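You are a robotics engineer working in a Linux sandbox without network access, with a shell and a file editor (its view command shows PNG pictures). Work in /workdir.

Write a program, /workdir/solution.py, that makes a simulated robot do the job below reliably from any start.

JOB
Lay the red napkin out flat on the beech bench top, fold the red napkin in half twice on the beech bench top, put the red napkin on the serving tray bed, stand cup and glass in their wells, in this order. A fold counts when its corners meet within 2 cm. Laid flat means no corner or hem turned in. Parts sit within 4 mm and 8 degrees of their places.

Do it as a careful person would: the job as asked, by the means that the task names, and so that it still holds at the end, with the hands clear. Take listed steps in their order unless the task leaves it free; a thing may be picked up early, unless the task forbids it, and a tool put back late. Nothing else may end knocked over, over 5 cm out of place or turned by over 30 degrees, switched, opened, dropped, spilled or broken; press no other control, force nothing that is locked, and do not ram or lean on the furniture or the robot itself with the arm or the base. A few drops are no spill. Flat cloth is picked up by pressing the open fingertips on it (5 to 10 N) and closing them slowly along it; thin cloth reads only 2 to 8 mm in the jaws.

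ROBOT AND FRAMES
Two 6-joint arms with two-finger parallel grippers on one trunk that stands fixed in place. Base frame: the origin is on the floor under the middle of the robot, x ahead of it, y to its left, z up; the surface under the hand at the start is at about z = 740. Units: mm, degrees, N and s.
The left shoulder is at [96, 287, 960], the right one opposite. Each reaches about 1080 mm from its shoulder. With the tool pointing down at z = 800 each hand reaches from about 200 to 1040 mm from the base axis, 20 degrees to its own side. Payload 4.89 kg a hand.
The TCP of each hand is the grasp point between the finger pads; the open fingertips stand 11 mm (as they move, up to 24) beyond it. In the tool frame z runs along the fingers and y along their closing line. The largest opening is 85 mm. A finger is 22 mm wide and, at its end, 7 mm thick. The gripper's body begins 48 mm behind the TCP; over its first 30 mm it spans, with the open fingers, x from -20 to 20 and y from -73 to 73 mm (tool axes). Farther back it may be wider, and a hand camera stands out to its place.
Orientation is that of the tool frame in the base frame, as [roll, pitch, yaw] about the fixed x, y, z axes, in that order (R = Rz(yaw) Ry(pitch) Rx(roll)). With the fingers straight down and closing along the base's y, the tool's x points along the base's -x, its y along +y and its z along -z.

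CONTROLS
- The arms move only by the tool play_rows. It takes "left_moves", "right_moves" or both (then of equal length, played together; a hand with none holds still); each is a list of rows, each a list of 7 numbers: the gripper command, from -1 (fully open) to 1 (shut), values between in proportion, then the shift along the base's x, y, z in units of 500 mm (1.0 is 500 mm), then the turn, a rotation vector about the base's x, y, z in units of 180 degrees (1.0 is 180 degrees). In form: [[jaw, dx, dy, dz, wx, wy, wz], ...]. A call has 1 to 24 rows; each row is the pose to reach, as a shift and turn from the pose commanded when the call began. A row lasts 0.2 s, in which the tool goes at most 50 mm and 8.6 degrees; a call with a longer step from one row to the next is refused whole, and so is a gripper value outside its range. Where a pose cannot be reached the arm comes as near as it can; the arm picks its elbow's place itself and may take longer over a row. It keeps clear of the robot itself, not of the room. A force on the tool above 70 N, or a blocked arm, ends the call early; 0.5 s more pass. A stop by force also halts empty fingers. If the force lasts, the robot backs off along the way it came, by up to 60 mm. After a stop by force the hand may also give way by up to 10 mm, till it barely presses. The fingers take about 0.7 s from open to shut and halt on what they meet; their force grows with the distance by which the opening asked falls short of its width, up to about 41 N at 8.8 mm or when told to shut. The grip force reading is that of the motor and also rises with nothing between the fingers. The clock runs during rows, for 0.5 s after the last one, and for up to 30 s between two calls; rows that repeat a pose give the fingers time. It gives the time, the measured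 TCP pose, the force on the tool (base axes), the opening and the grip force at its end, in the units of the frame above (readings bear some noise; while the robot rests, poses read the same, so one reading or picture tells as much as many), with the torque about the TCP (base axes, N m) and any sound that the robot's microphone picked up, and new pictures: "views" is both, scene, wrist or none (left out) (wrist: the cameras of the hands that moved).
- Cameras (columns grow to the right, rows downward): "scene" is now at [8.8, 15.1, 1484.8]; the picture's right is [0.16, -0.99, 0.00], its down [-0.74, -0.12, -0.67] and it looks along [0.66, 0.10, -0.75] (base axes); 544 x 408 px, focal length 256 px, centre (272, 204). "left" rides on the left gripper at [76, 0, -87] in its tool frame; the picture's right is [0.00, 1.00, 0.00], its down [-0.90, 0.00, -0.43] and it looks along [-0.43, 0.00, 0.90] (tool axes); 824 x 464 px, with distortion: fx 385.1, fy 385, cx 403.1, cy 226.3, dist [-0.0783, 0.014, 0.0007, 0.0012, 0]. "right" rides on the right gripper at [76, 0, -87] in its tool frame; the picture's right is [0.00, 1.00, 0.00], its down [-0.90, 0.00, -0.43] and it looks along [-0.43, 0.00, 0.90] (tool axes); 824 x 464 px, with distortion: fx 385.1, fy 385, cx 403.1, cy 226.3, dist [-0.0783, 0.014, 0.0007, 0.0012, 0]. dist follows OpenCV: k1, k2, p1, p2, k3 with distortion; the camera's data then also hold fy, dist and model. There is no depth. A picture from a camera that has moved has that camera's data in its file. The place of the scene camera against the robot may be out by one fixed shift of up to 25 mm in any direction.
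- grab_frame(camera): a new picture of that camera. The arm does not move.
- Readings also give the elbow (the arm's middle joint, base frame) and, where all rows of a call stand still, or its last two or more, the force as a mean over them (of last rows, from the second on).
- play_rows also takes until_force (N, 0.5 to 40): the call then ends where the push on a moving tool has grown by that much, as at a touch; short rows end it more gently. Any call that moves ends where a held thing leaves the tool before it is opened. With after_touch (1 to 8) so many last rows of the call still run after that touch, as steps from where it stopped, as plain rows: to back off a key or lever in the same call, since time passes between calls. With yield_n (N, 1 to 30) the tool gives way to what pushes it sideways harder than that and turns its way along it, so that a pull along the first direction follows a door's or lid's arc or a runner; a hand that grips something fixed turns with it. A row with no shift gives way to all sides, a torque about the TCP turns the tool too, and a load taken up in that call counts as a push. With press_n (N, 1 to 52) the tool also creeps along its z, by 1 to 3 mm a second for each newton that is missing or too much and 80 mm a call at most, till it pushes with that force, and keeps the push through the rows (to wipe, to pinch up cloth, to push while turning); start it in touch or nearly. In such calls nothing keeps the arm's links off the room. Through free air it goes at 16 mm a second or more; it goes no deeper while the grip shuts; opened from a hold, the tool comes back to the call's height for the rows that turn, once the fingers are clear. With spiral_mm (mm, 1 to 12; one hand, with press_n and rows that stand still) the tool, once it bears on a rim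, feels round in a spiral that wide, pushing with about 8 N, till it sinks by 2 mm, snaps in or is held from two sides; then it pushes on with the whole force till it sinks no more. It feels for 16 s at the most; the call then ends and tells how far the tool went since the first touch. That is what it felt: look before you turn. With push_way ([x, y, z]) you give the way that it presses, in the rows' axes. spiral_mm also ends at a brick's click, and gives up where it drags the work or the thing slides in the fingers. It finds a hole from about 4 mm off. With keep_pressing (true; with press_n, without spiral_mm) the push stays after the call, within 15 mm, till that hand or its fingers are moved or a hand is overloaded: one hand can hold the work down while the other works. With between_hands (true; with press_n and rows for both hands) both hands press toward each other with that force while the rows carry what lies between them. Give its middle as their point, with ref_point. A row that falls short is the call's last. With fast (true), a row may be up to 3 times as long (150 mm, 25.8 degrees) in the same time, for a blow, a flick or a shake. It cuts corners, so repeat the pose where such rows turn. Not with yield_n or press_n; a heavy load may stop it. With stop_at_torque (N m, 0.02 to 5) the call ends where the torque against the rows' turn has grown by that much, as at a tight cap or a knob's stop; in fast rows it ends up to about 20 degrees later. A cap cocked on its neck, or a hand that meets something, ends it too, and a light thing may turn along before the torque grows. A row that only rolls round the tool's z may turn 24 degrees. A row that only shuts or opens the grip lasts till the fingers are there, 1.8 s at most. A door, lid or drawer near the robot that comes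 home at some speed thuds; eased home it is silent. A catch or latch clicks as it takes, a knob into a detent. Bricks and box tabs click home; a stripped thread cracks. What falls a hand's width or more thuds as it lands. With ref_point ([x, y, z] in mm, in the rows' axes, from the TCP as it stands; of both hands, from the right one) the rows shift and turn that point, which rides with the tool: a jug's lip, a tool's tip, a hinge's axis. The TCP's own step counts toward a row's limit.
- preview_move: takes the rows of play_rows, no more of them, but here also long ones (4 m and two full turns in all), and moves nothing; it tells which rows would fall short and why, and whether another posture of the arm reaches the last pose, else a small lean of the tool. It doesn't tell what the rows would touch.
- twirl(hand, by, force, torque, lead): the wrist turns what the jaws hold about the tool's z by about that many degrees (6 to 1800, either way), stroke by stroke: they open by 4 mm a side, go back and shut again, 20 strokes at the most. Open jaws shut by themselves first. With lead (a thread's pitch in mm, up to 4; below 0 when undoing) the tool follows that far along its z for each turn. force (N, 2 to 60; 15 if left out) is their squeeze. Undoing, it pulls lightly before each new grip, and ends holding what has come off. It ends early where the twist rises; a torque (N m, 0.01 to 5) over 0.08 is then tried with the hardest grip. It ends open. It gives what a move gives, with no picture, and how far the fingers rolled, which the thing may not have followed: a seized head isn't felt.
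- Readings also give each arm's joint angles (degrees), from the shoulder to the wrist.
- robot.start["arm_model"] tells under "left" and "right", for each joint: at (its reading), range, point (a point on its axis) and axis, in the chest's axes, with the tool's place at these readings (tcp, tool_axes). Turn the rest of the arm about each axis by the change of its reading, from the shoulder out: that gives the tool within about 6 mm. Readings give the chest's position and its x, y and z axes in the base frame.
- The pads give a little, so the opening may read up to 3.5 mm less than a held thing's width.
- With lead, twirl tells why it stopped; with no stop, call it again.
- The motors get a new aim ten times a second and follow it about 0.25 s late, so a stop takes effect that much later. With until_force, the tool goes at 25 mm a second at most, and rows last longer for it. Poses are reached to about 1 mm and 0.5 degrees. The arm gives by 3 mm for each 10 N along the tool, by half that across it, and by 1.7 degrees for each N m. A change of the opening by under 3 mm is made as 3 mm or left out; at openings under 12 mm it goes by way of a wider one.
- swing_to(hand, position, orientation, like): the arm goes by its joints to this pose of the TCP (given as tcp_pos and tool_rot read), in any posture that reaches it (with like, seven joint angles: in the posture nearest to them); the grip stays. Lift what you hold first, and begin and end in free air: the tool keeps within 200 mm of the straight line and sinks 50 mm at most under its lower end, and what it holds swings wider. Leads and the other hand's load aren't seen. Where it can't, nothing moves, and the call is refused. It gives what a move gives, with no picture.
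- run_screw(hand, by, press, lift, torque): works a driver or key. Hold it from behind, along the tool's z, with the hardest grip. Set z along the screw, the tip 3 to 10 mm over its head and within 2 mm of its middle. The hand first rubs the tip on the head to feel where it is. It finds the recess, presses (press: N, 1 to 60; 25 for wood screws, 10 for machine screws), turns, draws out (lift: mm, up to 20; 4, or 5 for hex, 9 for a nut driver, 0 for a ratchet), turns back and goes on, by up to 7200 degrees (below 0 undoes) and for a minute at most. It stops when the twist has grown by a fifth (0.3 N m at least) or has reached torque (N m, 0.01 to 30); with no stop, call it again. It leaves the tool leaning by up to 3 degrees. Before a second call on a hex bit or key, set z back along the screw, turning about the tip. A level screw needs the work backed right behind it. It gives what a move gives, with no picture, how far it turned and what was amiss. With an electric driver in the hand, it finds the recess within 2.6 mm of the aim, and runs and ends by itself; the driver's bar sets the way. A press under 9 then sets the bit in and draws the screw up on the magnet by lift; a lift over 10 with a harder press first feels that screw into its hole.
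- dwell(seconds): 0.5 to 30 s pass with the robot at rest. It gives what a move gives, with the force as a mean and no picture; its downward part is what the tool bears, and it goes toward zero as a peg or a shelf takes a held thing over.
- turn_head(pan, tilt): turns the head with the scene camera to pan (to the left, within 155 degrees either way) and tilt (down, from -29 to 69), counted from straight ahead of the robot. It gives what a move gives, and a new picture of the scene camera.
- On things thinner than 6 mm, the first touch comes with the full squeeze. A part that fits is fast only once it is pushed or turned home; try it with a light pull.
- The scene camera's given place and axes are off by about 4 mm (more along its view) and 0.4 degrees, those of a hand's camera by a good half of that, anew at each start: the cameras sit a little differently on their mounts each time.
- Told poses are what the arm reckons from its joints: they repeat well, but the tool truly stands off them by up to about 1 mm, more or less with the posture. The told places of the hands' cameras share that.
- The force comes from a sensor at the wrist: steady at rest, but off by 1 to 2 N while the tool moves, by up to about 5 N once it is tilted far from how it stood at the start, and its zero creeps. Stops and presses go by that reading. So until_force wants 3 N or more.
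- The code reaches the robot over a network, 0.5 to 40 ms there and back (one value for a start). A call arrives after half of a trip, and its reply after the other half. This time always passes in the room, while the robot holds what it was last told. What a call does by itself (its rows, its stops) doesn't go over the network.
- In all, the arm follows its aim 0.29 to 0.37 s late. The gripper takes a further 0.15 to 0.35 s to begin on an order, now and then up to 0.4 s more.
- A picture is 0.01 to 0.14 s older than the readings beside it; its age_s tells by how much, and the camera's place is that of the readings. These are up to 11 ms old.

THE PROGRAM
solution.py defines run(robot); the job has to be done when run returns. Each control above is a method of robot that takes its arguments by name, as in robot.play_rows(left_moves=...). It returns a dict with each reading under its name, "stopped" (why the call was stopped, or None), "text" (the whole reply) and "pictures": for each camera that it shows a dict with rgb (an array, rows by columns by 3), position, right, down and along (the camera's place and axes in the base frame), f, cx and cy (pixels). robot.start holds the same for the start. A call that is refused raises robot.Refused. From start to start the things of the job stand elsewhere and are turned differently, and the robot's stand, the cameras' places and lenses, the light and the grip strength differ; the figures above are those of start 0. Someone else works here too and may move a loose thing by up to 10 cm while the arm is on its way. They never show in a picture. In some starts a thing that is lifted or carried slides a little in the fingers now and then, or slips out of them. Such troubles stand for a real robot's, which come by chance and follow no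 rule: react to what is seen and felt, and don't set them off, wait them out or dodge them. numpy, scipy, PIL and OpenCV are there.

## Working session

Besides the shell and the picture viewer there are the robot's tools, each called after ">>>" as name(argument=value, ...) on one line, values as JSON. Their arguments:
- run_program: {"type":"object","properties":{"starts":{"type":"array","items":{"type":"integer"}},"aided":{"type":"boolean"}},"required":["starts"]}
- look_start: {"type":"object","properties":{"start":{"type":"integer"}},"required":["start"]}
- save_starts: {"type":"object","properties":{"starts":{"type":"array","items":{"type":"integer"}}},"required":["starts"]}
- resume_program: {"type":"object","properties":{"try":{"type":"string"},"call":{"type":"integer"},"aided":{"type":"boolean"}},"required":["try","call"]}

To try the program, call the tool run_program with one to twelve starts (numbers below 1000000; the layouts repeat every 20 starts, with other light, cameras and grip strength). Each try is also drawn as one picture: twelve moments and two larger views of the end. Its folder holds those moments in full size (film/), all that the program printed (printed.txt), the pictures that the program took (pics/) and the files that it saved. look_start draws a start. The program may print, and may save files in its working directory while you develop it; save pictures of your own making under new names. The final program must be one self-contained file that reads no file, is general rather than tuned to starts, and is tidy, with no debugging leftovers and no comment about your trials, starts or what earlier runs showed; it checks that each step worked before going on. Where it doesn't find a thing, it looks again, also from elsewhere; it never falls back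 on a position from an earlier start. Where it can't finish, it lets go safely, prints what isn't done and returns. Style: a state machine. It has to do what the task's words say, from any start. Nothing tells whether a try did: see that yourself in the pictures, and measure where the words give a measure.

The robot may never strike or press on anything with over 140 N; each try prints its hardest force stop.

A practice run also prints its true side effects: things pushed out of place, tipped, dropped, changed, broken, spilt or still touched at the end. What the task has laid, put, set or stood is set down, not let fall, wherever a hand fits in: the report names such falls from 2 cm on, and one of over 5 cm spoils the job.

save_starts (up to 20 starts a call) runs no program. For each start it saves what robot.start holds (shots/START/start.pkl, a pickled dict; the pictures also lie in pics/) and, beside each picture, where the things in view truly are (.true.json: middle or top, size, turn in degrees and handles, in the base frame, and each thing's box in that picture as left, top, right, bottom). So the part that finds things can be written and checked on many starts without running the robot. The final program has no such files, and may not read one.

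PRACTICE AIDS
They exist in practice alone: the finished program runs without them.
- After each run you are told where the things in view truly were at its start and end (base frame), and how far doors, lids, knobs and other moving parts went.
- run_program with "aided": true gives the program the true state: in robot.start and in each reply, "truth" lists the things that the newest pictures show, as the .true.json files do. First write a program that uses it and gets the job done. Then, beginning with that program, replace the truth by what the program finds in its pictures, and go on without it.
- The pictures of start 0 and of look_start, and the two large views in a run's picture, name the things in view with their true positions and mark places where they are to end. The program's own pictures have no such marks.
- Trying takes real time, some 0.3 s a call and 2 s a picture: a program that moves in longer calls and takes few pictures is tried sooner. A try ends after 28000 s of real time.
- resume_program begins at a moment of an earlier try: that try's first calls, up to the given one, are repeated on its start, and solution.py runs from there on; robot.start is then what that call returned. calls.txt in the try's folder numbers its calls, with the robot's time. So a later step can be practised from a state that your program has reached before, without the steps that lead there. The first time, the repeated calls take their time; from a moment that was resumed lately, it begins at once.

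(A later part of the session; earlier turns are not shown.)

```bash
cd /workdir; cat src/c_plan.py
```

```text
# ------------------------------------------------------------------ planning

class Layout:
    """What stands where on the bench."""

    def __init__(self, bench, tray, vessels):
        self.bench, self.tray, self.vessels = bench, tray, vessels

    def room(self, xy, bare=True):
        """How far the points keep from the bench's edges, the vessels and, if bare, the tray."""
        rooms = [self.bench.depth(xy)]
        rooms += [np.linalg.norm(xy - v.xy, axis=-1) - 110 for v in self.vessels]
        return np.min(rooms + [self.tray.distance(xy)] * bare, axis=0)

    def level(self, xy):
        return Tray.HEIGHT if self.tray.distance(np.asarray(xy[:2])) < 25 else 0.0

    def workplace(self):
        """The middle of the free square, big enough for the open napkin, that suits both hands best."""
        centres = self.bench.grid(10.0).points()
        square = Grid.around((0, 0), 210, 35).points().reshape(-1, 2) + 17.5
        cover = centres[:, :, None] + square * (NAPKIN / 385)
        room = np.minimum(self.bench.depth(cover), self.tray.distance(cover) - 20).min(-1)
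        cost = np.linalg.norm(centres - (600, 0), axis=-1) + 20 * np.maximum(25 - room, 0)
        return centres[np.unravel_index(np.argmin(cost), cost.shape)]


class Lay:
    """A way to lay hanging cloth down: the hands sink while they draw it forward.

    path holds (distance forward, height), from the hanging pose on;
    the trailing edge comes to lie at the distance tail. A neat lay needs bare bench throughout
    and keeps the grips as they are; a rough one needs it only under the trailing edge."""

    def __init__(self, path, tail, width, neat):
        self.path, self.tail, self.width, self.neat = path, tail, width, neat
        self.half = (path[-1][0] - tail) / 2

    def room(self, layout, centre, forward, span):
        lengthwise, crosswise = np.mgrid[-1:1:9j, -1:1:9j].reshape(2, -1, 1)
        half_width = np.where(lengthwise > 0.5, max(self.width, span), self.width) / 2
        points = centre + lengthwise * (self.half + 12) * forward + crosswise * half_width * left_of(forward)
        bare = points if self.neat else points[lengthwise[:, 0] < -0.4]
        return min(layout.room(points, bare=False).min(), layout.room(bare).min())

    def laying(self, grips, centre, forward, turn):
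        """For each hand the poses from the hanging one to the last."""
        ways = {}
        for h, p in grips.items():
            origin = centre - (self.half + self.tail) * forward + turned(p[:2] - middle_of(grips), turn)
            ways[h] = [within_reach(h, pose(origin + s * forward, z, p[3] + turn)) for s, z in self.path]
            if not self.neat:
                for q in ways[h]:
                    q[3] = np.clip(q[3], *Arm(h, q).azimuth + np.array([-150, 150]))
        return ways

    @staticmethod
    def lifting(grips, hanging, turn):
        """The poses that raise the cloth and carry it, with the hands' distance kept, to where it hangs."""
        count = 1 + int(abs(turn) / 15) * (len(grips) - 1)
        ways = {}
        for h, p in grips.items():
            ways[h] = [within_reach(h, at_height(p, 100))]
            first, last = ways[h][-1], hanging[h]
            arm_first, arm_last = p[:2] - middle_of(grips), last[:2] - middle_of(hanging)
            for t in np.arange(1, count + 1) / count:
                bow = turned((1 - t) * arm_first + t * turned(arm_last, -turn), t * turn)
                bow -= (1 - t) * arm_first + t * arm_last
                ways[h].append(within_reach(h, shifted(first + t * (last - first), bow)))
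        return ways

    def plan(self, layout, grips, start, forwards, preferred, check=None):
        """The best free place and direction, or None. forwards are the directions in which the cloth
        may be laid as it is held now, and preferred those that are liked for it in the end."""
        options, workplace = [], layout.workplace()
        span = np.ptp([p[:2] for p in grips.values()], axis=0)
        for angle in np.arange(-180, 180, 15.0):
            forward = heading(angle)
            turn = min((wrap(angle - now) for now in forwards), key=abs) if forwards else 0.0
            for offset in Grid.around((15, 15), 135, 30).points().reshape(-1, 2):
                room = self.room(layout, workplace + offset, forward, norm(span))
                if room > 5:
                    cost = (min(abs(wrap(angle - liked)) for liked in preferred) / 30 + norm(offset) / 100
                            + abs(turn) / 120 + max(25 - room, 0) / 25)
                    options.append([cost, workplace + offset, forward, turn])
        options = sorted(options, key=lambda option: option[0])[:250]
        for option in options:
            option.append(self.laying(grips, *option[1:]))
            option[0] += max(norm(p[4:]) for way in option[4].values() for p in way) / (8 if self.neat else 20)
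        for _, centre, forward, turn, laying in sorted(options, key=lambda option: option[0]):
            if not all(Arm(h, way[k]).is_possible() for h, way in laying.items() for k in (0, -1)):
                continue
            if check and not check(centre, forward):
                continue
            lifting = self.lifting(grips, {h: way[0] for h, way in laying.items()}, turn)
            if Hands.is_free(start, {h: lifting[h] + laying[h] for h in grips}, step=70.0):
                return LayPlan(lifting, laying, centre, forward)
        return None


LayPlan = collections.namedtuple("LayPlan", "lifting laying centre forward")

FROM_A_TIP = Lay(((0, 510), (30, 460), (430, 30), (480, 10)), tail=45, width=220, neat=False)
FROM_A_HEAP = Lay(((0, 400), (30, 345), (350, 30), (400, 10)), tail=45, width=330, neat=False)
FROM_A_HEM = Lay(((0, 365), (25, 328), (333, 30), (368, 6)), tail=35, width=355, neat=True)


def stance(grips, middle, height, turn, lean=(0.0, 0.0)):
    """The grips, turned together and as upright as the reach allows, at another place."""
    return {h: within_reach(h, pose(middle + turned(p[:2] - middle_of(grips), turn), height, p[3] + turn, lean))
            for h, p in grips.items()}


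class Doubling:
    """The first fold. The napkin hangs double from the middles of two sides, before the bench's edge,
    and is drawn in over that edge, so that nothing tucks under."""
    MARGIN = 70.0

    def __init__(self, edge, y):
        self.edge, self.hem = edge, np.array([edge + self.MARGIN, y])
        self.corners = {h: self.hem + (0, SIDE[h] * NAPKIN / 2) for h in HANDS}

    def ground(self):
        return Grid((self.edge + 20, self.hem[1] - 180), self.hem + (200, 190), 20).points()

    def lifting(self, grips):
        turn = wrap(90 - bearing(grips["left"][:2] - grips["right"][:2]))
        return [stance(grips, middle_of(grips), 100, 0), stance(grips, middle_of(grips), 215, 0),
                stance(grips, (self.edge - 30, self.hem[1]), 215, turn)]

    def drawing(self, hanging):
        return [stance(hanging, (self.edge + x, self.hem[1]), z, 0, (-lean, 0)) for x, z, lean in (
            (-30, 55, 0), (60, 40, 15), (self.MARGIN + 140, 25, 15), (self.MARGIN + 162, 9, 15))]

    def is_feasible(self, grips):
        lifting = self.lifting(grips)
        return Hands.is_free(grips, ways_through(lifting + self.drawing(lifting[-1])), step=70.0)


class Strip:
    """The doubled napkin, as the hand that is to take its near open corner has it:
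    along runs from the near end to the far one, and across from the hems to the fold."""

    def __init__(self, hand, corners):
        self.hand, self.corners = hand, np.array(corners)
        self.near_open, self.near_fold, self.far_open, self.far_fold = self.corners
        self.along = unit(self.far_fold - self.near_fold + self.far_open - self.near_open)
        self.across, self.centre = -SIDE[hand] * left_of(self.along), self.corners.mean(0)
        self.lengths = (self.corners[2:] - self.corners[:2]) @ self.along
        self.widths = (self.corners[1::2] - self.corners[::2]) @ self.across

    @classmethod
    def planned(cls, hand, corner, direction):
        along = heading(direction) * (NAPKIN + 4)
        across = -SIDE[hand] * left_of(along) / 2
        return cls(hand, [corner, corner + across, corner + along, corner + along + across])

    @classmethod
    def seen(cls, hand, quad, edge, before):
        """The hems face the robot. A corner that hangs over the edge follows from the shape seen before."""
        first = int(np.argmax(quad.sides[:2] + quad.sides[2:]))
        across = max((-left_of(quad.along(k)) for k in (first, first + 2)), key=lambda outward: outward[0])
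        along = SIDE[hand] * left_of(across)
        corners = [quad.corners[np.argmax(quad.corners @ (a * along + b * across))] for a in (-1, 1) for b in (-1, 1)]
        if corners[0][0] < edge + 15:
            turn = bearing(corners[1] - corners[3]) - bearing(before.near_fold - before.far_fold)
            corners[0] = np.mean(corners[1:], axis=0) + turned(before.near_open - before.corners[1:].mean(0), turn)
        return cls(hand, corners)

    def sliding(self, goal):
        """The stances in which both hands press on the strip and take it to the goal, and the ground that it sweeps."""
        turn, stances, ground = wrap(bearing(goal.along) - bearing(self.along)), [], []
        border = np.linspace(self.corners, self.corners[[1, 3, 0, 2]], 12).reshape(-1, 2) - self.centre
        for share in np.linspace(0, 1, 9):
            centre = self.centre + share * (goal.centre - self.centre)
            leftward = turned(SIDE[self.hand] * self.along, share * turn)
            yaw = SIDE[self.hand] * wrap(SIDE[self.hand] * bearing(self.along) - 90) + share * turn
            stances.append({h: within_reach(h, pose(centre + SIDE[h] * 102 * leftward, 0, yaw - SIDE[h] * 90))
                            for h in HANDS})
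            ground += [centre + turned(point, share * turn) for point in border]
        return stances, np.array(ground)


class PageTurn:
    """The second fold. One hand takes both layers of the corner that hangs over the bench's edge between its
    jaws, the other pinches the fold at the same end, and they turn that half over like the page of a book."""
    OVERHANG, SLANT, BITE, GAP = 47.0, 28.0, 24.0, 66.0
    CLOSING = ((-18, 58), (-6, 46), (0, 30), (3, 14), (5, 0), (5, 0), (5, 0), (5, 0))     # height, opening
    OPENING = ((12, 1, 0, 0), (22, 6, 0, 0), (30, 11, 0, 0), (30, 13, 0, 0), (30, 13, 0, 0), (30, 13, 0, 0),
               (30, 13, 38, 6), (30, 13, 63, 35), (30, 13, 68, 70))     # opening, aside, back, up
    ARC = ((0.08, 35, 0.03), (0.25, 90, 0.25), (0.48, 150, 0.5), (0.7, 105, 0.75), (0.9, 42, 0.97), (1, 0, 1))

    def __init__(self, strip, edge):
        self.strip, self.hand, self.helper = strip, strip.hand, other(strip.hand)
        self.side, self.overhang = SIDE[strip.hand], edge - strip.near_open[0]
        self.pointing, self.lean = heading(-81 * self.side), np.interp(edge, (290, 330), (38, 45))
        self.reach = (min(25, self.overhang - 19) - self.BITE * strip.across[0]) / max(strip.along[0], 0.5)
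        self.bite = strip.near_open + self.reach * strip.along + self.BITE * strip.across
        self.pinch = nearest_yaw(self.helper, pose(
            strip.near_fold + 18 * strip.along - 12 * strip.across, 0, bearing(strip.along)))
        self.pinch = within_reach(self.helper, self.pinch)

    def jaws(self, short, height, gap=GAP):
        """The leaning hand's pose, with its lower fingertip at this height and this far short of the bite."""
        (c, s), shortening = heading(self.lean), 13 * (gap / OPEN) ** 2.4
        return pose(self.bite + (gap / 2 * c + shortening * s - short) * self.pointing,
                    height + gap / 2 * s - shortening * c,
                    bearing(self.pointing) - 90 * self.side, self.lean * self.pointing)

    def approach(self):
        return [self.jaws(*place) for place in ((55, 90), (55, 20), (45, -36), (0, -36))]

    def held(self):
        """Both hands with the cloth in their jaws, and some slack between them."""
        return {self.hand: shifted(self.jaws(0, 15, 0), 14 * self.strip.across), self.helper: self.pinch}

    def turning(self, first):
        strip, stances = self.strip, []
        pointing = bearing(strip.across) + 15 * self.side
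        corner = strip.far_open + (self.BITE + V.get('lv', 2)) * strip.across - (self.reach + V.get('lu', 3)) * strip.along
        fold = strip.far_fold - V.get('hu', 16) * strip.along - V.get('hv', 27) * strip.across
        last = {self.hand: pose(corner, 14, pointing + 90 * self.side, V.get('ll', 42) * heading(pointing)),
                self.helper: within_reach(self.helper, pose(
                    fold, 14, first[self.helper][3] - 175 * self.side, -V.get('hl', 30) * strip.across))}
        for h, p in last.items():
            p[3] += np.clip(Arm(h, p).roll, -164, 164) - Arm(h, p).roll
        for share, height, turn in self.ARC:
            stances.append({h: first[h] + np.repeat([share, turn], 3) * (last[h] - first[h]) for h in HANDS})
            for p in stances[-1].values():
                p[2] = max(p[2], BENCH_Z + height)
            stances[-1][self.helper][:2] -= 15 * min(1, 8 * turn * (1 - turn)) * strip.across
        return stances

    @classmethod
    def leaving(cls, p):
        """The poses in which a leaning hand opens, its lower finger keeping its place, and then draws back."""
        pointing, (c, s) = unit(p[4:]), heading(norm(p[4:]))
        return [shifted(p, (aside * c - back) * pointing, aside * s + up) for _, aside, back, up in cls.OPENING]

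    def pin(self, last):
        """Where the helper holds the layers down, beside the other hand's jaws."""
        inward = unit(self.strip.across - 0.45 * self.strip.along)
        return within_reach(self.helper, pose(last[self.hand][:2] + V.get('pin', 38) * inward, 0,
                                              self.pinch[3] - 140 * self.side, -26 * self.strip.across))

    def room(self, xy, height):
        """How far these points keep from where the leaning arm comes down to this height."""
        last = self.turning(self.held())[-1][self.hand]
        balls = np.vstack([np.c_[Arm(self.hand, p).spheres()] for p in self.leaving(last)])
        balls = balls[balls[:, 2] - balls[:, 3] < BENCH_Z + height + 12]
        return (cdist(np.reshape(xy, (-1, 2)), balls[:, :2]) - balls[:, 3]).min(1)

    def is_feasible(self):
        waiting = {self.hand: self.approach()[0], self.helper: at_height(self.pinch, 100)}
        stances = [{**waiting, self.hand: p} for p in self.approach()] + [self.held()] + self.turning(self.held())
        return (39 < self.overhang < 58 and abs(self.side * bearing(self.strip.along) - self.SLANT) < 11
                and all(Arm(h, p).is_possible() for h, p in waiting.items())
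                and Hands.is_free(waiting, ways_through(stances), step=70.0, test=Arm.is_reachable))


def plan_folds(layout):
    """Where to make the first fold, and where to lay the strip for the second, with most room to spare."""
    edge, options = layout.bench.low[0], []

    def room(ground):
        ground = ground.reshape(-1, 2)
        return layout.room(np.c_[np.maximum(ground[:, 0], edge + 60), ground[:, 1]]).min()

    doublings = [(room(d.ground()), d) for d in (Doubling(edge, y) for y in np.arange(-300, 201, 20.0))]
    for hand, y in itertools.product(HANDS, np.arange(-200, 201, 20.0)):
        goal = Strip.planned(hand, np.array([edge - PageTurn.OVERHANG, y]), SIDE[hand] * PageTurn.SLANT)
        for spare, doubling in doublings:
            if spare > 5 and abs(doubling.hem[1] - y) < 260:
                cost = (300 * (hand != V.get('face', 'left')) + abs(y + 60 * SIDE[hand]) + abs(doubling.hem[1] - y) / 4
                        + abs(doubling.hem[1]) / 4 + 4 * max(30 - spare, 0) + 4 * max(45 - room(goal.corners), 0))
                options.append((cost, doubling, goal))
    for _, doubling, goal in sorted(options, key=lambda option: option[0]):
        stances, ground = Strip.planned(goal.hand, doubling.corners[other(goal.hand)], 90 * SIDE[goal.hand]).sliding(goal)
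        nearby = (Strip.planned(goal.hand, goal.near_open + (0, aside), bearing(goal.along) + turn)
                  for aside, turn in ((0, 0), (-18, 5), (18, -5)))
        if (room(ground) > 15 and all(PageTurn(strip, edge).is_feasible() for strip in nearby)
                and Hands.is_free(stances[0], ways_through(stances), step=70.0)):
            return doubling, goal
    raise Setback("no room for the folds")


def grip_at(hand, xy, yaw, lean=(0.0, 0.0)):
    """A pose with both fingertips on the bench, leaning along the jaws if the reach needs it; or None."""
    for swing in (0, 8, -8, 16, -16, 24, -24):
        p = nearest_yaw(hand, pose(xy, 0, yaw, lean + swing * heading(yaw)))
        if all(Arm(hand, at_height(p, z)).is_possible() for z in (0, HOVER)) and Arm(hand, p).spare_reach() > 5:
            return p
    return None


def pairs_of_grips(a, b):
    """The ways in which the hands can stand at these two points, their jaws closing across the line between;
    where they stand close, they lean apart."""
    options = []
    for (left, right), turns in itertools.product(((a, b), (b, a)), itertools.product((0, 180), repeat=2)):
        inward = unit(right - left)
        for lean in (0, 6, 11, 16):
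            grips = {"left": grip_at("left", left, bearing(inward) + turns[0], lean * inward),
                     "right": grip_at("right", right, bearing(-inward) + turns[1], -lean * inward)}
            room = clearance(*grips.values()) if all(p is not None for p in grips.values()) else 0
            if room > Hands.ROOM + 5:
                cost = (sum(norm(p[4:]) for p in grips.values()) / 8 + sum(turns) / 400
                        + (right[1] - left[1]) / 300 + max(60 - room, 0) / 60)
                options.append((cost, grips))
                break
    return [grips for _, grips in sorted(options, key=lambda option: option[0])]


def hem_grips(quad, k, extra=(0.0, 0.0)):
    """Pairs of grips on side k of the napkin, a little way in from its corners."""
    shares = ((42 + extra[0]) / quad.sides[k], 1 - (42 + extra[1]) / quad.sides[k])
    return pairs_of_grips(*[quad.on_side(k, share) + 12 * left_of(quad.along(k)) for share in shares])[:4]


def middle_grips(quad):
    """Pairs of grips at the middles of two opposite sides; first those that lie across before the robot."""
    return [grips for k in np.argsort([abs(quad.along(k)[1]) for k in (0, 1)]) for grips in pairs_of_grips(
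        *[quad.on_side(side) + V.get('in1', 14) * left_of(quad.along(side)) for side in (k, k + 2)])[:4]]


def way_between(a, b, allowed):
    """The shortest way from a to b, straight or with one bend, all of whose points are allowed; or None."""
    bends = np.vstack([(a + b) / 2, Grid((280, -500), (1000, 900), 25).points().reshape(-1, 2)])
    shares = np.linspace(0, 1, 30)[:, None, None]
    legs = np.concatenate([a + shares * (bends - a), bends + shares * (b - bends)])
    lengths = np.linalg.norm(bends - a, axis=1) + np.linalg.norm(bends - b, axis=1)
    lengths[~allowed(legs).all(0)] = np.inf
    return legs[:, np.argmin(lengths)] if np.isfinite(lengths.min()) else None


def tow_ways(layout, grip, centre):
    """Ways for the fingers that draw the folded napkin by one corner onto the tray's bed, best first.
    The napkin follows like a trailer, so each is a curve that ends along one of the bed's diagonals."""
    reach, facing = norm(grip - centre), unit(grip - centre)
    t = np.linspace(0, 1, 40)[:, None]
    weights = np.hstack([(1 - t) ** 3, 3 * t * (1 - t) ** 2, 3 * t * t * (1 - t), t ** 3])
    options, bed = [], layout.tray.at(Tray.BED)
    if norm(centre - bed) < 70:
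        arriving = heading(bearing(facing) + wrap(layout.tray.yaw + 45 - bearing(facing), 90))
        return [(np.linspace(grip, bed + (reach + 5) * arriving, 6), np.zeros(6))]
    for angle, first, last in itertools.product((45, 135, 225, 315), (80, 160, 300), (150, 250, 400, 550)):
        arriving, behind = heading(layout.tray.yaw + angle), 0.45 * reach
        a, b = centre - behind * facing, bed - (behind + 46) * arriving
        track = np.vstack([weights @ [a, a + first * facing, b - last * arriving, b],
                           b + np.outer([20, 40], arriving)])
        steps = np.gradient(track, axis=0)
        lengths = np.linalg.norm(steps, axis=1)
        angles = np.unwrap(np.arctan2(steps[:, 1], steps[:, 0]))
        angles[0] += np.radians(wrap(bearing(facing) - np.degrees(angles[0])))
        ahead = np.c_[np.cos(angles), np.sin(angles)]
        fingers = track + (behind + reach) * ahead
        sharpest = np.max(np.abs(np.gradient(angles)) / lengths)
        room = min(layout.room(track + behind * ahead, bare=False).min() - 70,
                   layout.room(fingers, bare=False).min())
        if room > 0 and sharpest < 1 / 25:
            options.append((lengths.sum() + 30000 * sharpest, fingers, np.degrees(angles - angles[0])))
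    return [option[1:] for option in sorted(options, key=lambda option: option[0])]


def plan_tow(layout, spot, centre, most_turn):
    """The left hand's grip at this spot of the folded napkin and its way to the tray; twice None without one."""
    for (fingers, turns), side in itertools.product(tow_ways(layout, spot, centre), (0, 180)):
        grip = grip_at("left", spot, bearing(spot - centre) + side)
        if grip is not None and np.abs(np.diff(turns)).sum() < most_turn:
            way = [within_reach("left", pose(xy, 32, grip[3] + turn)) for xy, turn in zip(fingers, turns)]
            way = way[:-2] + [at_height(way[-2], 26), at_height(way[-1], 16)]
            if Hands.is_free({**Hands.REST, "left": grip}, {"left": way}):
                return grip, way
    return None, None


def tow_start(layout, centre, direction):
    """A free place near the folded napkin, and a direction for its closed corner, from which a short tow is possible."""
    options = []
    for offset, turn in itertools.product(Grid.around((25, 25), 175, 50).points().reshape(-1, 2), (0, 30, -30)):
        place = centre + offset
        toward = bearing(layout.tray.at(Tray.BED) - place) + turn
        if layout.room(place) > 135:
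            options.append((norm(offset) + abs(turn) + abs(wrap(toward - direction)) / 2, place, toward))
    for _, place, toward in sorted(options, key=lambda option: option[0])[:40]:
        if plan_tow(layout, place + 100 * heading(toward), place, 100)[0] is not None:
            return place, toward
    raise Setback("no way onto the tray")
```

```bash
cd /workdir; cat src/d_skills.py
```

```text
# ------------------------------------------------------------------ skills

class Worker:
    """What the robot can do with its eyes and hands; each skill checks its result or raises a Setback."""

    def __init__(self, robot):
        self.hands = Hands(robot)
        self.cup, self.glass = Cup(), Glass()
        self.layout = self.napkin_xy = self.page = None
        self.laid_toward, self.doubted, self.misses = np.zeros(2), False, 0

    # --- looking

    def view(self, xy, height, hands=HANDS[::-1]):
        """A picture of xy from this height, taken by the free hand that gets most easily straight over it."""
        poses, options = self.hands.poses(), []
        stances = [(0, 0, 12), (0, 0, 0), (0, 0, 24), (12, 0, 0), (24, 0, -12), (36, 0, -24),
                   (0, 20, 12), (0, -20, 12), (12, 30, 0), (12, -30, 0)]
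        for h in (h for h in hands if not self.hands.holding[h]):
            for yaw, (ahead, aside, back) in itertools.product(np.arange(-180, 180, 30), stances):
                over = xy - height * turned(np.tan(np.radians([ahead, aside])), yaw)
                p = nearest_yaw(h, looking_down(over, height, yaw, back), prefer=poses[h][3])
                if Arm(h, p).is_possible() and (not self.hands.holding[other(h)] or room_beside(h, p, poses) > 25):
                    cost = (norm(p[:3] - poses[h][:3]) + 5 * abs(p[3] - poses[h][3]) + 400 * hands.index(h)
                            + 20 * abs(back + ahead - 12) + 50 * np.hypot(ahead, aside))
                    options.append((cost, h, p))
        for _, h, p in sorted(options, key=lambda option: option[0])[:40]:
            if self.hands.route({h: p}) is not None:
                self.hands.travel({h: p})
                return self.hands.picture(h)
        raise Setback("no place to look from")

    def see_napkin(self, height=430.0, cell=1.5, level=2.0):
        """The napkin's whole outline, from as many pictures as that takes."""
        aim = centre = self.napkin_xy
        pictures = []
        for _ in range(5):
            pictures.append(self.view(aim, height))
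            cloth = Cloth(pictures, self.layout.bench, Grid.around(centre, 380, 3.0))
            centre, unseen = cloth.centre, cloth.unseen_edge()
            if len(unseen) < 3:
                self.napkin_xy = centre
                low, high = cloth.outline.min(0) - 60, cloth.outline.max(0) + 60
                return Cloth(pictures, self.layout.bench, Grid(low, high, cell), level)
            aim = unseen[np.argmin(cdist(unseen, unseen).sum(1))]
            aim = aim + 40 * unit(aim - centre)
        raise Setback("the napkin's outline was not seen all round")

    def see_corner(self, hand, near, first, second):
        """The corner that should lie near this point, in a picture from where the hand stands."""
        cloth = Cloth([self.hands.picture(hand)], self.layout.bench, Grid.around(near, 90, 1.0), 1.0)
        corner = cloth.corner(near, np.asarray(first), np.asarray(second))
        log('  corner', hand, corner, corner - near)  #dev
        if norm(corner - near) > 55:
            raise Setback("a corner of the napkin is not where it should be")
        return corner

    def locate(self, vessel, hands=HANDS[::-1]):
        xy = vessel.trace(self.view(vessel.xy, vessel.floor + vessel.height + 200, hands), vessel.xy)
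        if xy is None:
            vessel.xy = None
            raise Setback(f"the {vessel.name} is not where it was")
        vessel.xy = xy

    def locate_tray(self):
        """Looks down into the empty wells and brings the tray's place up to date."""
        tray, vessels = self.layout.tray, [v for v in self.layout.vessels if v.floor == 0]
        local = np.array([v.well for v in vessels])
        picture = self.view(tray.at(local.mean(0)), 250.0, ["left"])
        found = [v.trace_well(picture, tray.at(v.well)) for v in vessels]
        if any(xy is None for xy in found) or abs(norm(found[0] - found[-1]) - norm(local[0] - local[-1])) > 4:
            raise Setback("the tray is not where it was")
        yaw = bearing(found[0] - found[1]) - bearing(local[0] - local[1]) if len(found) > 1 else tray.yaw
        self.layout.tray = Tray(np.mean(found, axis=0) - turned(local.mean(0), yaw), yaw)
        log('tray', self.layout.tray.centre, round(yaw, 1), found)  #dev

    def calibrate(self, hand, xy, level, trace):
        """Finds how the camera sits on its mount, from a circle seen from opposite sides at two heights."""
        heights = (level + 190, level + 340)
        for yaw in Arm(hand, pose(xy, 0, 0)).azimuth + np.array([-90, -70, -110, -50, -130]):
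            poses = [looking_down(xy, z, yaw + turn) for z, turn in zip(heights + heights[::-1], (0, 0, 180, 180))]
            if all(Arm(hand, p).is_possible() for p in poses):
                break
        terms, found = [], []
        for p in poses:
            self.hands.travel({hand: p})
            self.hands.call("dwell", seconds=0.5)
            picture = self.hands.picture(hand)
            centre = trace(picture, xy)
            if centre is None:
                raise Setback("a round mark was lost from view")
            across, distance = picture.axes[:2, :2].T, picture.origin[2] - BENCH_Z - level
            terms.append(np.c_[np.eye(2), -across, -across * distance])
            found.append(centre)
        solution, *_ = np.linalg.lstsq(np.vstack(terms), np.hstack(found), rcond=None)
        misfit = np.abs(np.vstack(terms) @ solution - np.hstack(found)).max()
        log('calibrated', hand, solution[:4], solution[4:] * 57.3, 'misfit', round(misfit, 2))  #dev
        if misfit > 1.5:
            raise Setback("a round mark moved while it was measured")
        self.hands.mounting[hand] = self.hands.mounting[hand] + solution[2:]
        return solution[:2]

    # --- cup and glass

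    def vessel_grips(self, hand, vessel):
        """Upright grips round the rim, clear of the handle and of the other vessel, best first."""
        neighbour = self.cup if vessel is self.glass else self.glass
        apart, options = neighbour.xy - vessel.xy, []
        for yaw in np.arange(-180, 180, 15.0):
            p = nearest_yaw(hand, pose(vessel.xy, vessel.floor + vessel.height - 28, yaw))
            off_handle = 0 if vessel.handle is None else abs(wrap(yaw - vessel.handle, 180))
            fingers = np.outer([-60, 60], heading(yaw + 90))
            room = np.linalg.norm(fingers - apart, axis=1).min()
            arms = [Arm(hand, at_height(p, z)) for z in (height_of(p), Hands.TRAVEL_HEIGHT)]
            if off_handle < 45 and room > 55 and arms[1].spare_reach() > 4 and all(a.is_possible() for a in arms):
                cost = off_handle / 30 + max(110 - room, 0) / 20 + abs(p[3] - Arm(hand, p).azimuth) / 90
                options.append((cost, p))
        return [p for _, p in sorted(options, key=lambda option: option[0])]

    def carry_way(self, hand, vessel, goal, napkin):
        """Points from the vessel to the goal that keep on the bench, clear of the other vessel and,
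        unless it lies on the tray and there is no way round, of the napkin."""
        neighbour = self.cup if vessel is self.glass else self.glass
        off_cloth = napkin.grid.depth(~napkin.mask, border=False)

        def rooms(xy):
            reach = np.linalg.norm(xy - Arm.base_of(hand)[:2], axis=-1)
            return np.array([np.minimum(self.layout.bench.depth(xy) - 45, Arm.walls[1] - 195 - xy[..., 1]),
                             reach - 300, 880 - reach,
                             np.linalg.norm(xy - neighbour.xy, axis=-1) - 115,
                             napkin.grid.sample(off_cloth, xy, outside=999) - 65])

        least = np.minimum(rooms(np.array([vessel.xy, goal])).min(1) - 3, 0)
        for count in (5, 4)[:1 + int(self.layout.tray.distance(napkin.centre) < 0)]:
            way = way_between(vessel.xy, goal, lambda xy: (rooms(xy) >= least[:, None, None])[:count].all(0))
            if way is not None and np.linalg.norm(np.diff(way, axis=0), axis=1).sum() < norm(goal - vessel.xy) + 300:
                return way
        return None

    def parking_way(self, hand, vessel, napkin):
        """A way for the left hand to a free spot off the workplace, or for the right hand to hand it over."""
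        layout, workplace = self.layout, self.layout.workplace()
        neighbour = self.cup if vessel is self.glass else self.glass
        spots = layout.bench.grid(30.0).points().reshape(-1, 2)
        free = ((layout.bench.depth(spots) > 50) & (spots[:, 1] < Arm.walls[1] - 195) & (layout.tray.distance(spots) > 70)
                & (np.linalg.norm(spots - neighbour.xy, axis=1) > 135) & (cdist(spots, napkin.outline).min(1) > 90))
        free &= self.page.room(spots, vessel.height) > 62
        for h in {hand, "left"}:
            free &= np.abs(np.linalg.norm(spots - Arm.base_of(h)[:2], axis=1) - 575) < 225
        cost = np.linalg.norm(spots - vessel.xy, axis=1)
        if hand == "left":
            bed, well = layout.tray.at(Tray.BED), layout.tray.at(vessel.well)
            to_well = np.linspace(spots, well, 12)
            cost = (np.linalg.norm(spots - well, axis=1)
                    + 2 * np.maximum(190 - np.linalg.norm(to_well - bed, axis=-1), 0).max(0)
                    + 3 * np.maximum(300 - cdist(spots, np.linspace(workplace, bed, 12)).min(1), 0)
                    + 4 * np.maximum(500 - np.linalg.norm(spots - workplace, axis=1), 0)
                    + 4 * np.maximum(workplace[1] + 380 - spots[:, 1], 0))
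        if norm(vessel.xy - Arm.base_of(hand)[:2]) > 850 or not self.vessel_grips(hand, vessel):
            return None
        spots = (spot for spot in spots[free][np.argsort(cost[free])] if all(
            Arm(h, pose(spot + (0, 15), z, 0)).is_possible() for h in {hand, "left"} for z in (15, 70, 130)))
        ways = (self.carry_way(hand, vessel, spot, napkin) for spot in itertools.islice(spots, 12))
        return next((way for way in ways if way is not None), None)

    def move_vessel(self, hand, vessel, way, floor):
        """Carries the vessel, just clear of what is under it, and sets it down on the floor at the way's end."""
        hands, goal = self.hands, way[-1]
        grip = next((p for p in self.vessel_grips(hand, vessel)
                     if hands.route({hand: shifted(p, up=55)}) is not None), None)
        if grip is None:
            raise Setback(f"no grip on the {vessel.name}")
        hands.travel({hand: shifted(grip, up=55)})
        seen = vessel.trace(hands.picture(hand), vessel.xy, strict=False)
        if seen is None or norm(seen - vessel.xy) > 8:
            raise Setback(f"the {vessel.name} has moved")
        if hands.move({hand: [grip]}, step=5.0, until_force=8):
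            raise Setback(f"the fingers met the {vessel.name} too early")
        hands.grip([hand], [2 * vessel.radius + 10] * 2 + [2 * vessel.radius - 7] * 4)
        show(hands, 'gripped ' + vessel.name)  #dev
        if abs(hands.gap(hand) - 2 * vessel.radius) > 5.5:
            raise Setback(f"the {vessel.name} was not gripped")
        hands.holding[hand] = vessel
        standing = height_of(grip) - vessel.floor
        tray = self.layout.tray
        ground = (Tray.HEIGHT + 12) * (tray.distance(way) < 160)
        heights = standing + 10 + ndimage.maximum_filter1d(ground, 3)
        swing = Arm(hand, pose(goal, 0, 0)).azimuth - Arm(hand, grip).azimuth
        swing = np.clip(grip[3], *grip[3] + swing + np.array([-25, 25])) - grip[3]
        poses = [pose(xy, z, grip[3] + swing * t) for xy, z, t in zip(way, heights, np.linspace(0, 1, len(way)))]
        stride = max(1, int(24 / np.linalg.norm(np.diff(way, axis=0), axis=1).max()))
        hands.move({hand: poses[:-1:stride] + poses[-1:]}, step=25.0)
        vessel.xy = goal
        self.set_down(hand, at_height(poses[-1], standing + floor), feel=floor > 0)
        vessel.floor = floor

    def set_down(self, hand, goal, feel=False):
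        """Lowers a held vessel until it bears; if that is too early, it feels for the well."""
        hands, vessel = self.hands, self.hands.holding[hand]
        carrying = hands.force(hand)[2]
        for _ in range(4):
            touched = hands.move({hand: [shifted(goal, up=-4)]}, step=2.5, short=True, until_force=4)
            show(hands, f'touched {touched} {hands.pose(hand)[2] - goal[2]:.1f} carrying {carrying}')  #dev
            if not touched or hands.pose(hand)[2] < goal[2] + 1 or hands.force(hand)[2] > carrying + 2.5:
                break
        if feel and hands.pose(hand)[2] > goal[2] + 3:
            hands.grip([hand], [hands.jaw[hand]] * 3, press_n=6, spiral_mm=4)
            show(hands, f'spiralled {hands.pose(hand)[2] - goal[2]:.1f}')  #dev
        hands.holding[hand] = None
        hands.grip([hand], [2 * vessel.radius + 8] * 2 + [OPEN - 5] * 2)
        hands.move({hand: [shifted(hands.pose(hand), up=55)]}, step=20.0, short=True)

    # --- cloth

    def pinch(self, grips, opening, force=7.0, expected=None):
        """Presses the open fingertips on the cloth and closes them slowly along it."""
        hands, names = self.hands, list(grips)
        hands.travel({h: at_height(p, HOVER) for h, p in grips.items()}, gap=opening)
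        self.confirm(names[-1], expected)
        hands.move({h: [at_height(p, 5 + 0.15 * norm(p[4:]) + self.layout.level(p))] for h, p in grips.items()},
                   step=25.0)
        closing = [*np.arange(opening - 5, 44, -5), *np.arange(min(opening - 10, 42), 11, -10)]
        hands.grip(names, [opening] * 5 + closing + [0] * 6, press_n=force)
        show(hands, 'pinched')  #dev
        hands.holding.update({h: "napkin" for h in names})
        if min(map(hands.gap, names)) < 1.0:
            self.release(names, opening)
            self.misses += 1
            raise Missed("the fingers closed on nothing")
        self.misses = 0

    def confirm(self, hand, expected):
        """Makes sure, just before touching it, that the napkin still lies as it was seen."""
        self.doubted = expected is not None and not self.doubted and expected.has_moved_in(self.hands.picture(hand))
        if self.doubted:
            raise Setback("the napkin has moved")

    def check_cloth_held(self):
        for h in HANDS:
            if self.hands.holding[h] == "napkin" and self.hands.gap(h) < 0.7:
                self.hands.holding[h] = None
                raise Setback(f"the {h} hand has no cloth")

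    @staticmethod
    def single_grips(xy, closing):
        """Hands, with their grips, whose jaws close along this direction at xy; the easiest first."""
        grips = [(h, grip_at(h, xy, bearing(closing) + turn)) for h in HANDS for turn in (90, -90)]
        return sorted(((h, p) for h, p in grips if p is not None), key=lambda grip: (
            abs(Arm(*grip).roll) + 5 * norm(grip[1][4:]) + norm(xy - Arm.base_of(grip[0])[:2])))

    def press(self, grips, opening, level=0.0, expected=None, force=4.0):
        """Sets the fingertips on the cloth and tells at what height they bear on it."""
        hands = self.hands
        hands.travel({**Hands.REST, **{h: at_height(p, HOVER) for h, p in grips.items()}}, gap=opening)
        self.confirm(list(grips)[-1], expected)
        hands.move({h: [at_height(p, level + 4 - 8 * (opening / OPEN) ** 2)] for h, p in grips.items()},
                   step=25.0, short=True)
        hands.grip(grips, [opening] * 7, press_n=force)
        return np.mean([height_of(hands.pose(h)) for h in grips])

    def push(self, stances, opening, step, level=0.0, expected=None):
        """Presses the open fingertips lightly on the cloth and takes it along through the stances."""
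        hands = self.hands
        height = self.press(stances[0], opening, level, expected)
        ways = {h: [at_height(p, height) for p in way] for h, way in ways_through(stances[1:]).items()}
        hands.move(ways, step=step, short=True, press_n=4)
        hands.move({h: [at_height(hands.pose(h), HOVER)] for h in ways}, short=True)

    def slide(self, spot, shift, turn, level=0.0, expected=None):
        """Shifts and turns the cloth with one hand that presses on this spot."""
        hands, options = self.hands, []
        for h, yaw in itertools.product(HANDS, np.arange(-180, 180, 15)):
            grip = grip_at(h, spot, yaw)
            if grip is not None:
                way = [grip] + [within_reach(h, pose(spot + share * shift, 0, grip[3] + part * turn))
                                for share, part in ((0.5, 0.0), (1.0, 1.0))]
                if all(Arm(h, p).is_possible() for p in way):
                    cost = 20 * sum(norm(p[4:]) for p in way) + abs(grip[3] + turn / 2 - Arm(h, grip).azimuth)
                    options.append((cost + norm(spot - Arm.base_of(h)[:2]) / 5, h, way))
        for _, h, way in sorted(options, key=lambda option: option[0]):
            goals = {**Hands.REST, h: at_height(way[0], HOVER)}
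            if hands.route(goals) is not None and hands.is_free(goals, {h: way}):
                self.push([{h: p} for p in way], 64.0, np.clip(norm(shift) / 4, 4, 20), level, expected)
                self.napkin_xy = spot + shift + turned(self.napkin_xy - spot, turn)
                return
        raise Setback("the napkin is out of reach")

    def sweep(self, corner, outward):
        """Brushes outward over a corner, just clear of flat cloth, so that what stands up is laid down."""
        for h, grip in self.single_grips(corner + 12 * outward, outward):
            last = at_height(grip, 4 + 0.2 * norm(grip[4:]))
            first = shifted(last, -62 * outward)
            if self.hands.route({h: at_height(first, HOVER)}) is not None:
                self.hands.travel({h: at_height(first, HOVER)}, gap=0.0)
                self.hands.move({h: [first]}, step=25.0)
                self.hands.move({h: [last, at_height(last, 30)]}, step=10.0)
                return

    def stretch(self, width):
        """Draws the hands apart to this distance, or until the cloth between them is taut."""
        hands, poses = self.hands, self.hands.poses()
        apart = poses["left"][:2] - poses["right"][:2]
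        spread = unit(apart) * np.clip(width - norm(apart), 0, 130) / 2
        if norm(spread) > 1:
            hands.move({h: [within_reach(h, shifted(poses[h], SIDE[h] * spread))] for h in HANDS},
                       step=3.0, until_force=3.5)
            show(hands, f'stretched from {norm(apart):.0f} to {norm(hands.pose("left")[:2] - hands.pose("right")[:2]):.0f}')  #dev

    def iron(self):
        """Presses the shut fingertips on the ridges that the hands, now just above them, have left in the cloth."""
        hands = self.hands
        spots = {h: at_height(p, 3) for h, p in self.released.items()}
        hands.move({h: [at_height(p, 35)] * 3 for h, p in spots.items()}, gap=V.get('irongap', 0.0), short=True)
        hands.move({h: [shifted(p, V.get('ironx', 0) * self.laid_toward)] for h, p in spots.items()}, step=12.0, short=True)
        hands.grip(HANDS, [hands.jaw["left"]] * 8, press_n=V.get('iron', 10))
        hands.move({h: [at_height(hands.pose(h), HOVER)] for h in HANDS}, short=True)

    def lay(self, plan, taut=None):
        """Lifts the held cloth till it hangs, draws it out to the width taut and lays it down."""
        hands, laying = self.hands, plan.laying
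        hands.move(plan.lifting, step=35.0)
        hands.call("dwell", seconds=1.0)
        self.check_cloth_held()
        if taut:
            before = hands.poses()
            self.stretch(taut)
            laying = {h: [within_reach(h, shifted(p, hands.pose(h)[:2] - before[h][:2])) for p in way]
                      for h, way in laying.items()}
        hands.move({h: [at_height(p, height_of(p) + self.layout.level(p) * (height_of(p) < 20)) for p in way[1:]]
                    for h, way in laying.items()}, step=25.0)
        self.check_cloth_held()
        self.napkin_xy, self.laid_toward = plan.centre, plan.forward

    def release(self, names, opening=34.0):
        """Opens the fingers and draws them back along themselves."""
        hands = self.hands
        for h in names:
            hands.holding[h] = None
        poses = self.released = {h: hands.pose(h) for h in names}
        hands.move({h: [shifted(p, up=6)] * 3 for h, p in poses.items()}, gap=opening, short=True)
        hands.move({h: [within_reach(h, p - np.r_[90 * tool_axes(p)[:, 2], 0, 0, 0])] for h, p in poses.items()},
                   short=True)

    def plan_pair(self, options, plan_lay):
        """The first of these pairs of grips that the hands get to and from which a lay can follow, with that lay."""
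        for grips in options:
            if self.hands.route({h: at_height(p, HOVER) for h, p in grips.items()}) is not None:
                plan = plan_lay(grips)
                if plan:
                    return grips, plan
        return None, None

    def let_go(self):
        """Sets down whatever is held and lifts the open hands clear."""
        hands = self.hands
        for step in [self.put_vessel_down, self.put_cloth_down] * 3:
            with contextlib.suppress(Setback):
                step()
        hands.holding = {h: None for h in HANDS}
        poses = hands.poses()
        hands.play({h: [p] * 3 for h, p in poses.items()},
                   {h: [max(hands.jaw[h], 16.0 if norm(p[4:]) > 30 else 60.0)] * 3 for h, p in poses.items()})
        low = {h: p for h, p in poses.items() if height_of(p) < Hands.TRAVEL_HEIGHT - 10}
        if low:
            hands.move({h: [within_reach(h, at_height(p, Hands.TRAVEL_HEIGHT))] for h, p in low.items()},
                       step=30.0, short=True)

    def put_vessel_down(self):
        for h, held in self.hands.holding.items():
            if isinstance(held, Vessel):
                held.xy = None
                self.set_down(h, at_height(self.hands.pose(h), held.height - 28))

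    def put_cloth_down(self):
        hands = self.hands
        poses = {h: p for h, p in hands.poses().items() if hands.holding[h] == "napkin" and height_of(p) > 45}
        for share in (1.0, 0.5, 0.0)[:3 * bool(poses)]:
            inward = share * (self.layout.workplace() - middle_of(poses))
            ways = {h: [within_reach(h, at_height(shifted(p, inward), 25))] for h, p in poses.items()}
            if hands.is_free(hands.poses(), ways):
                return hands.move(ways, step=30.0)
```

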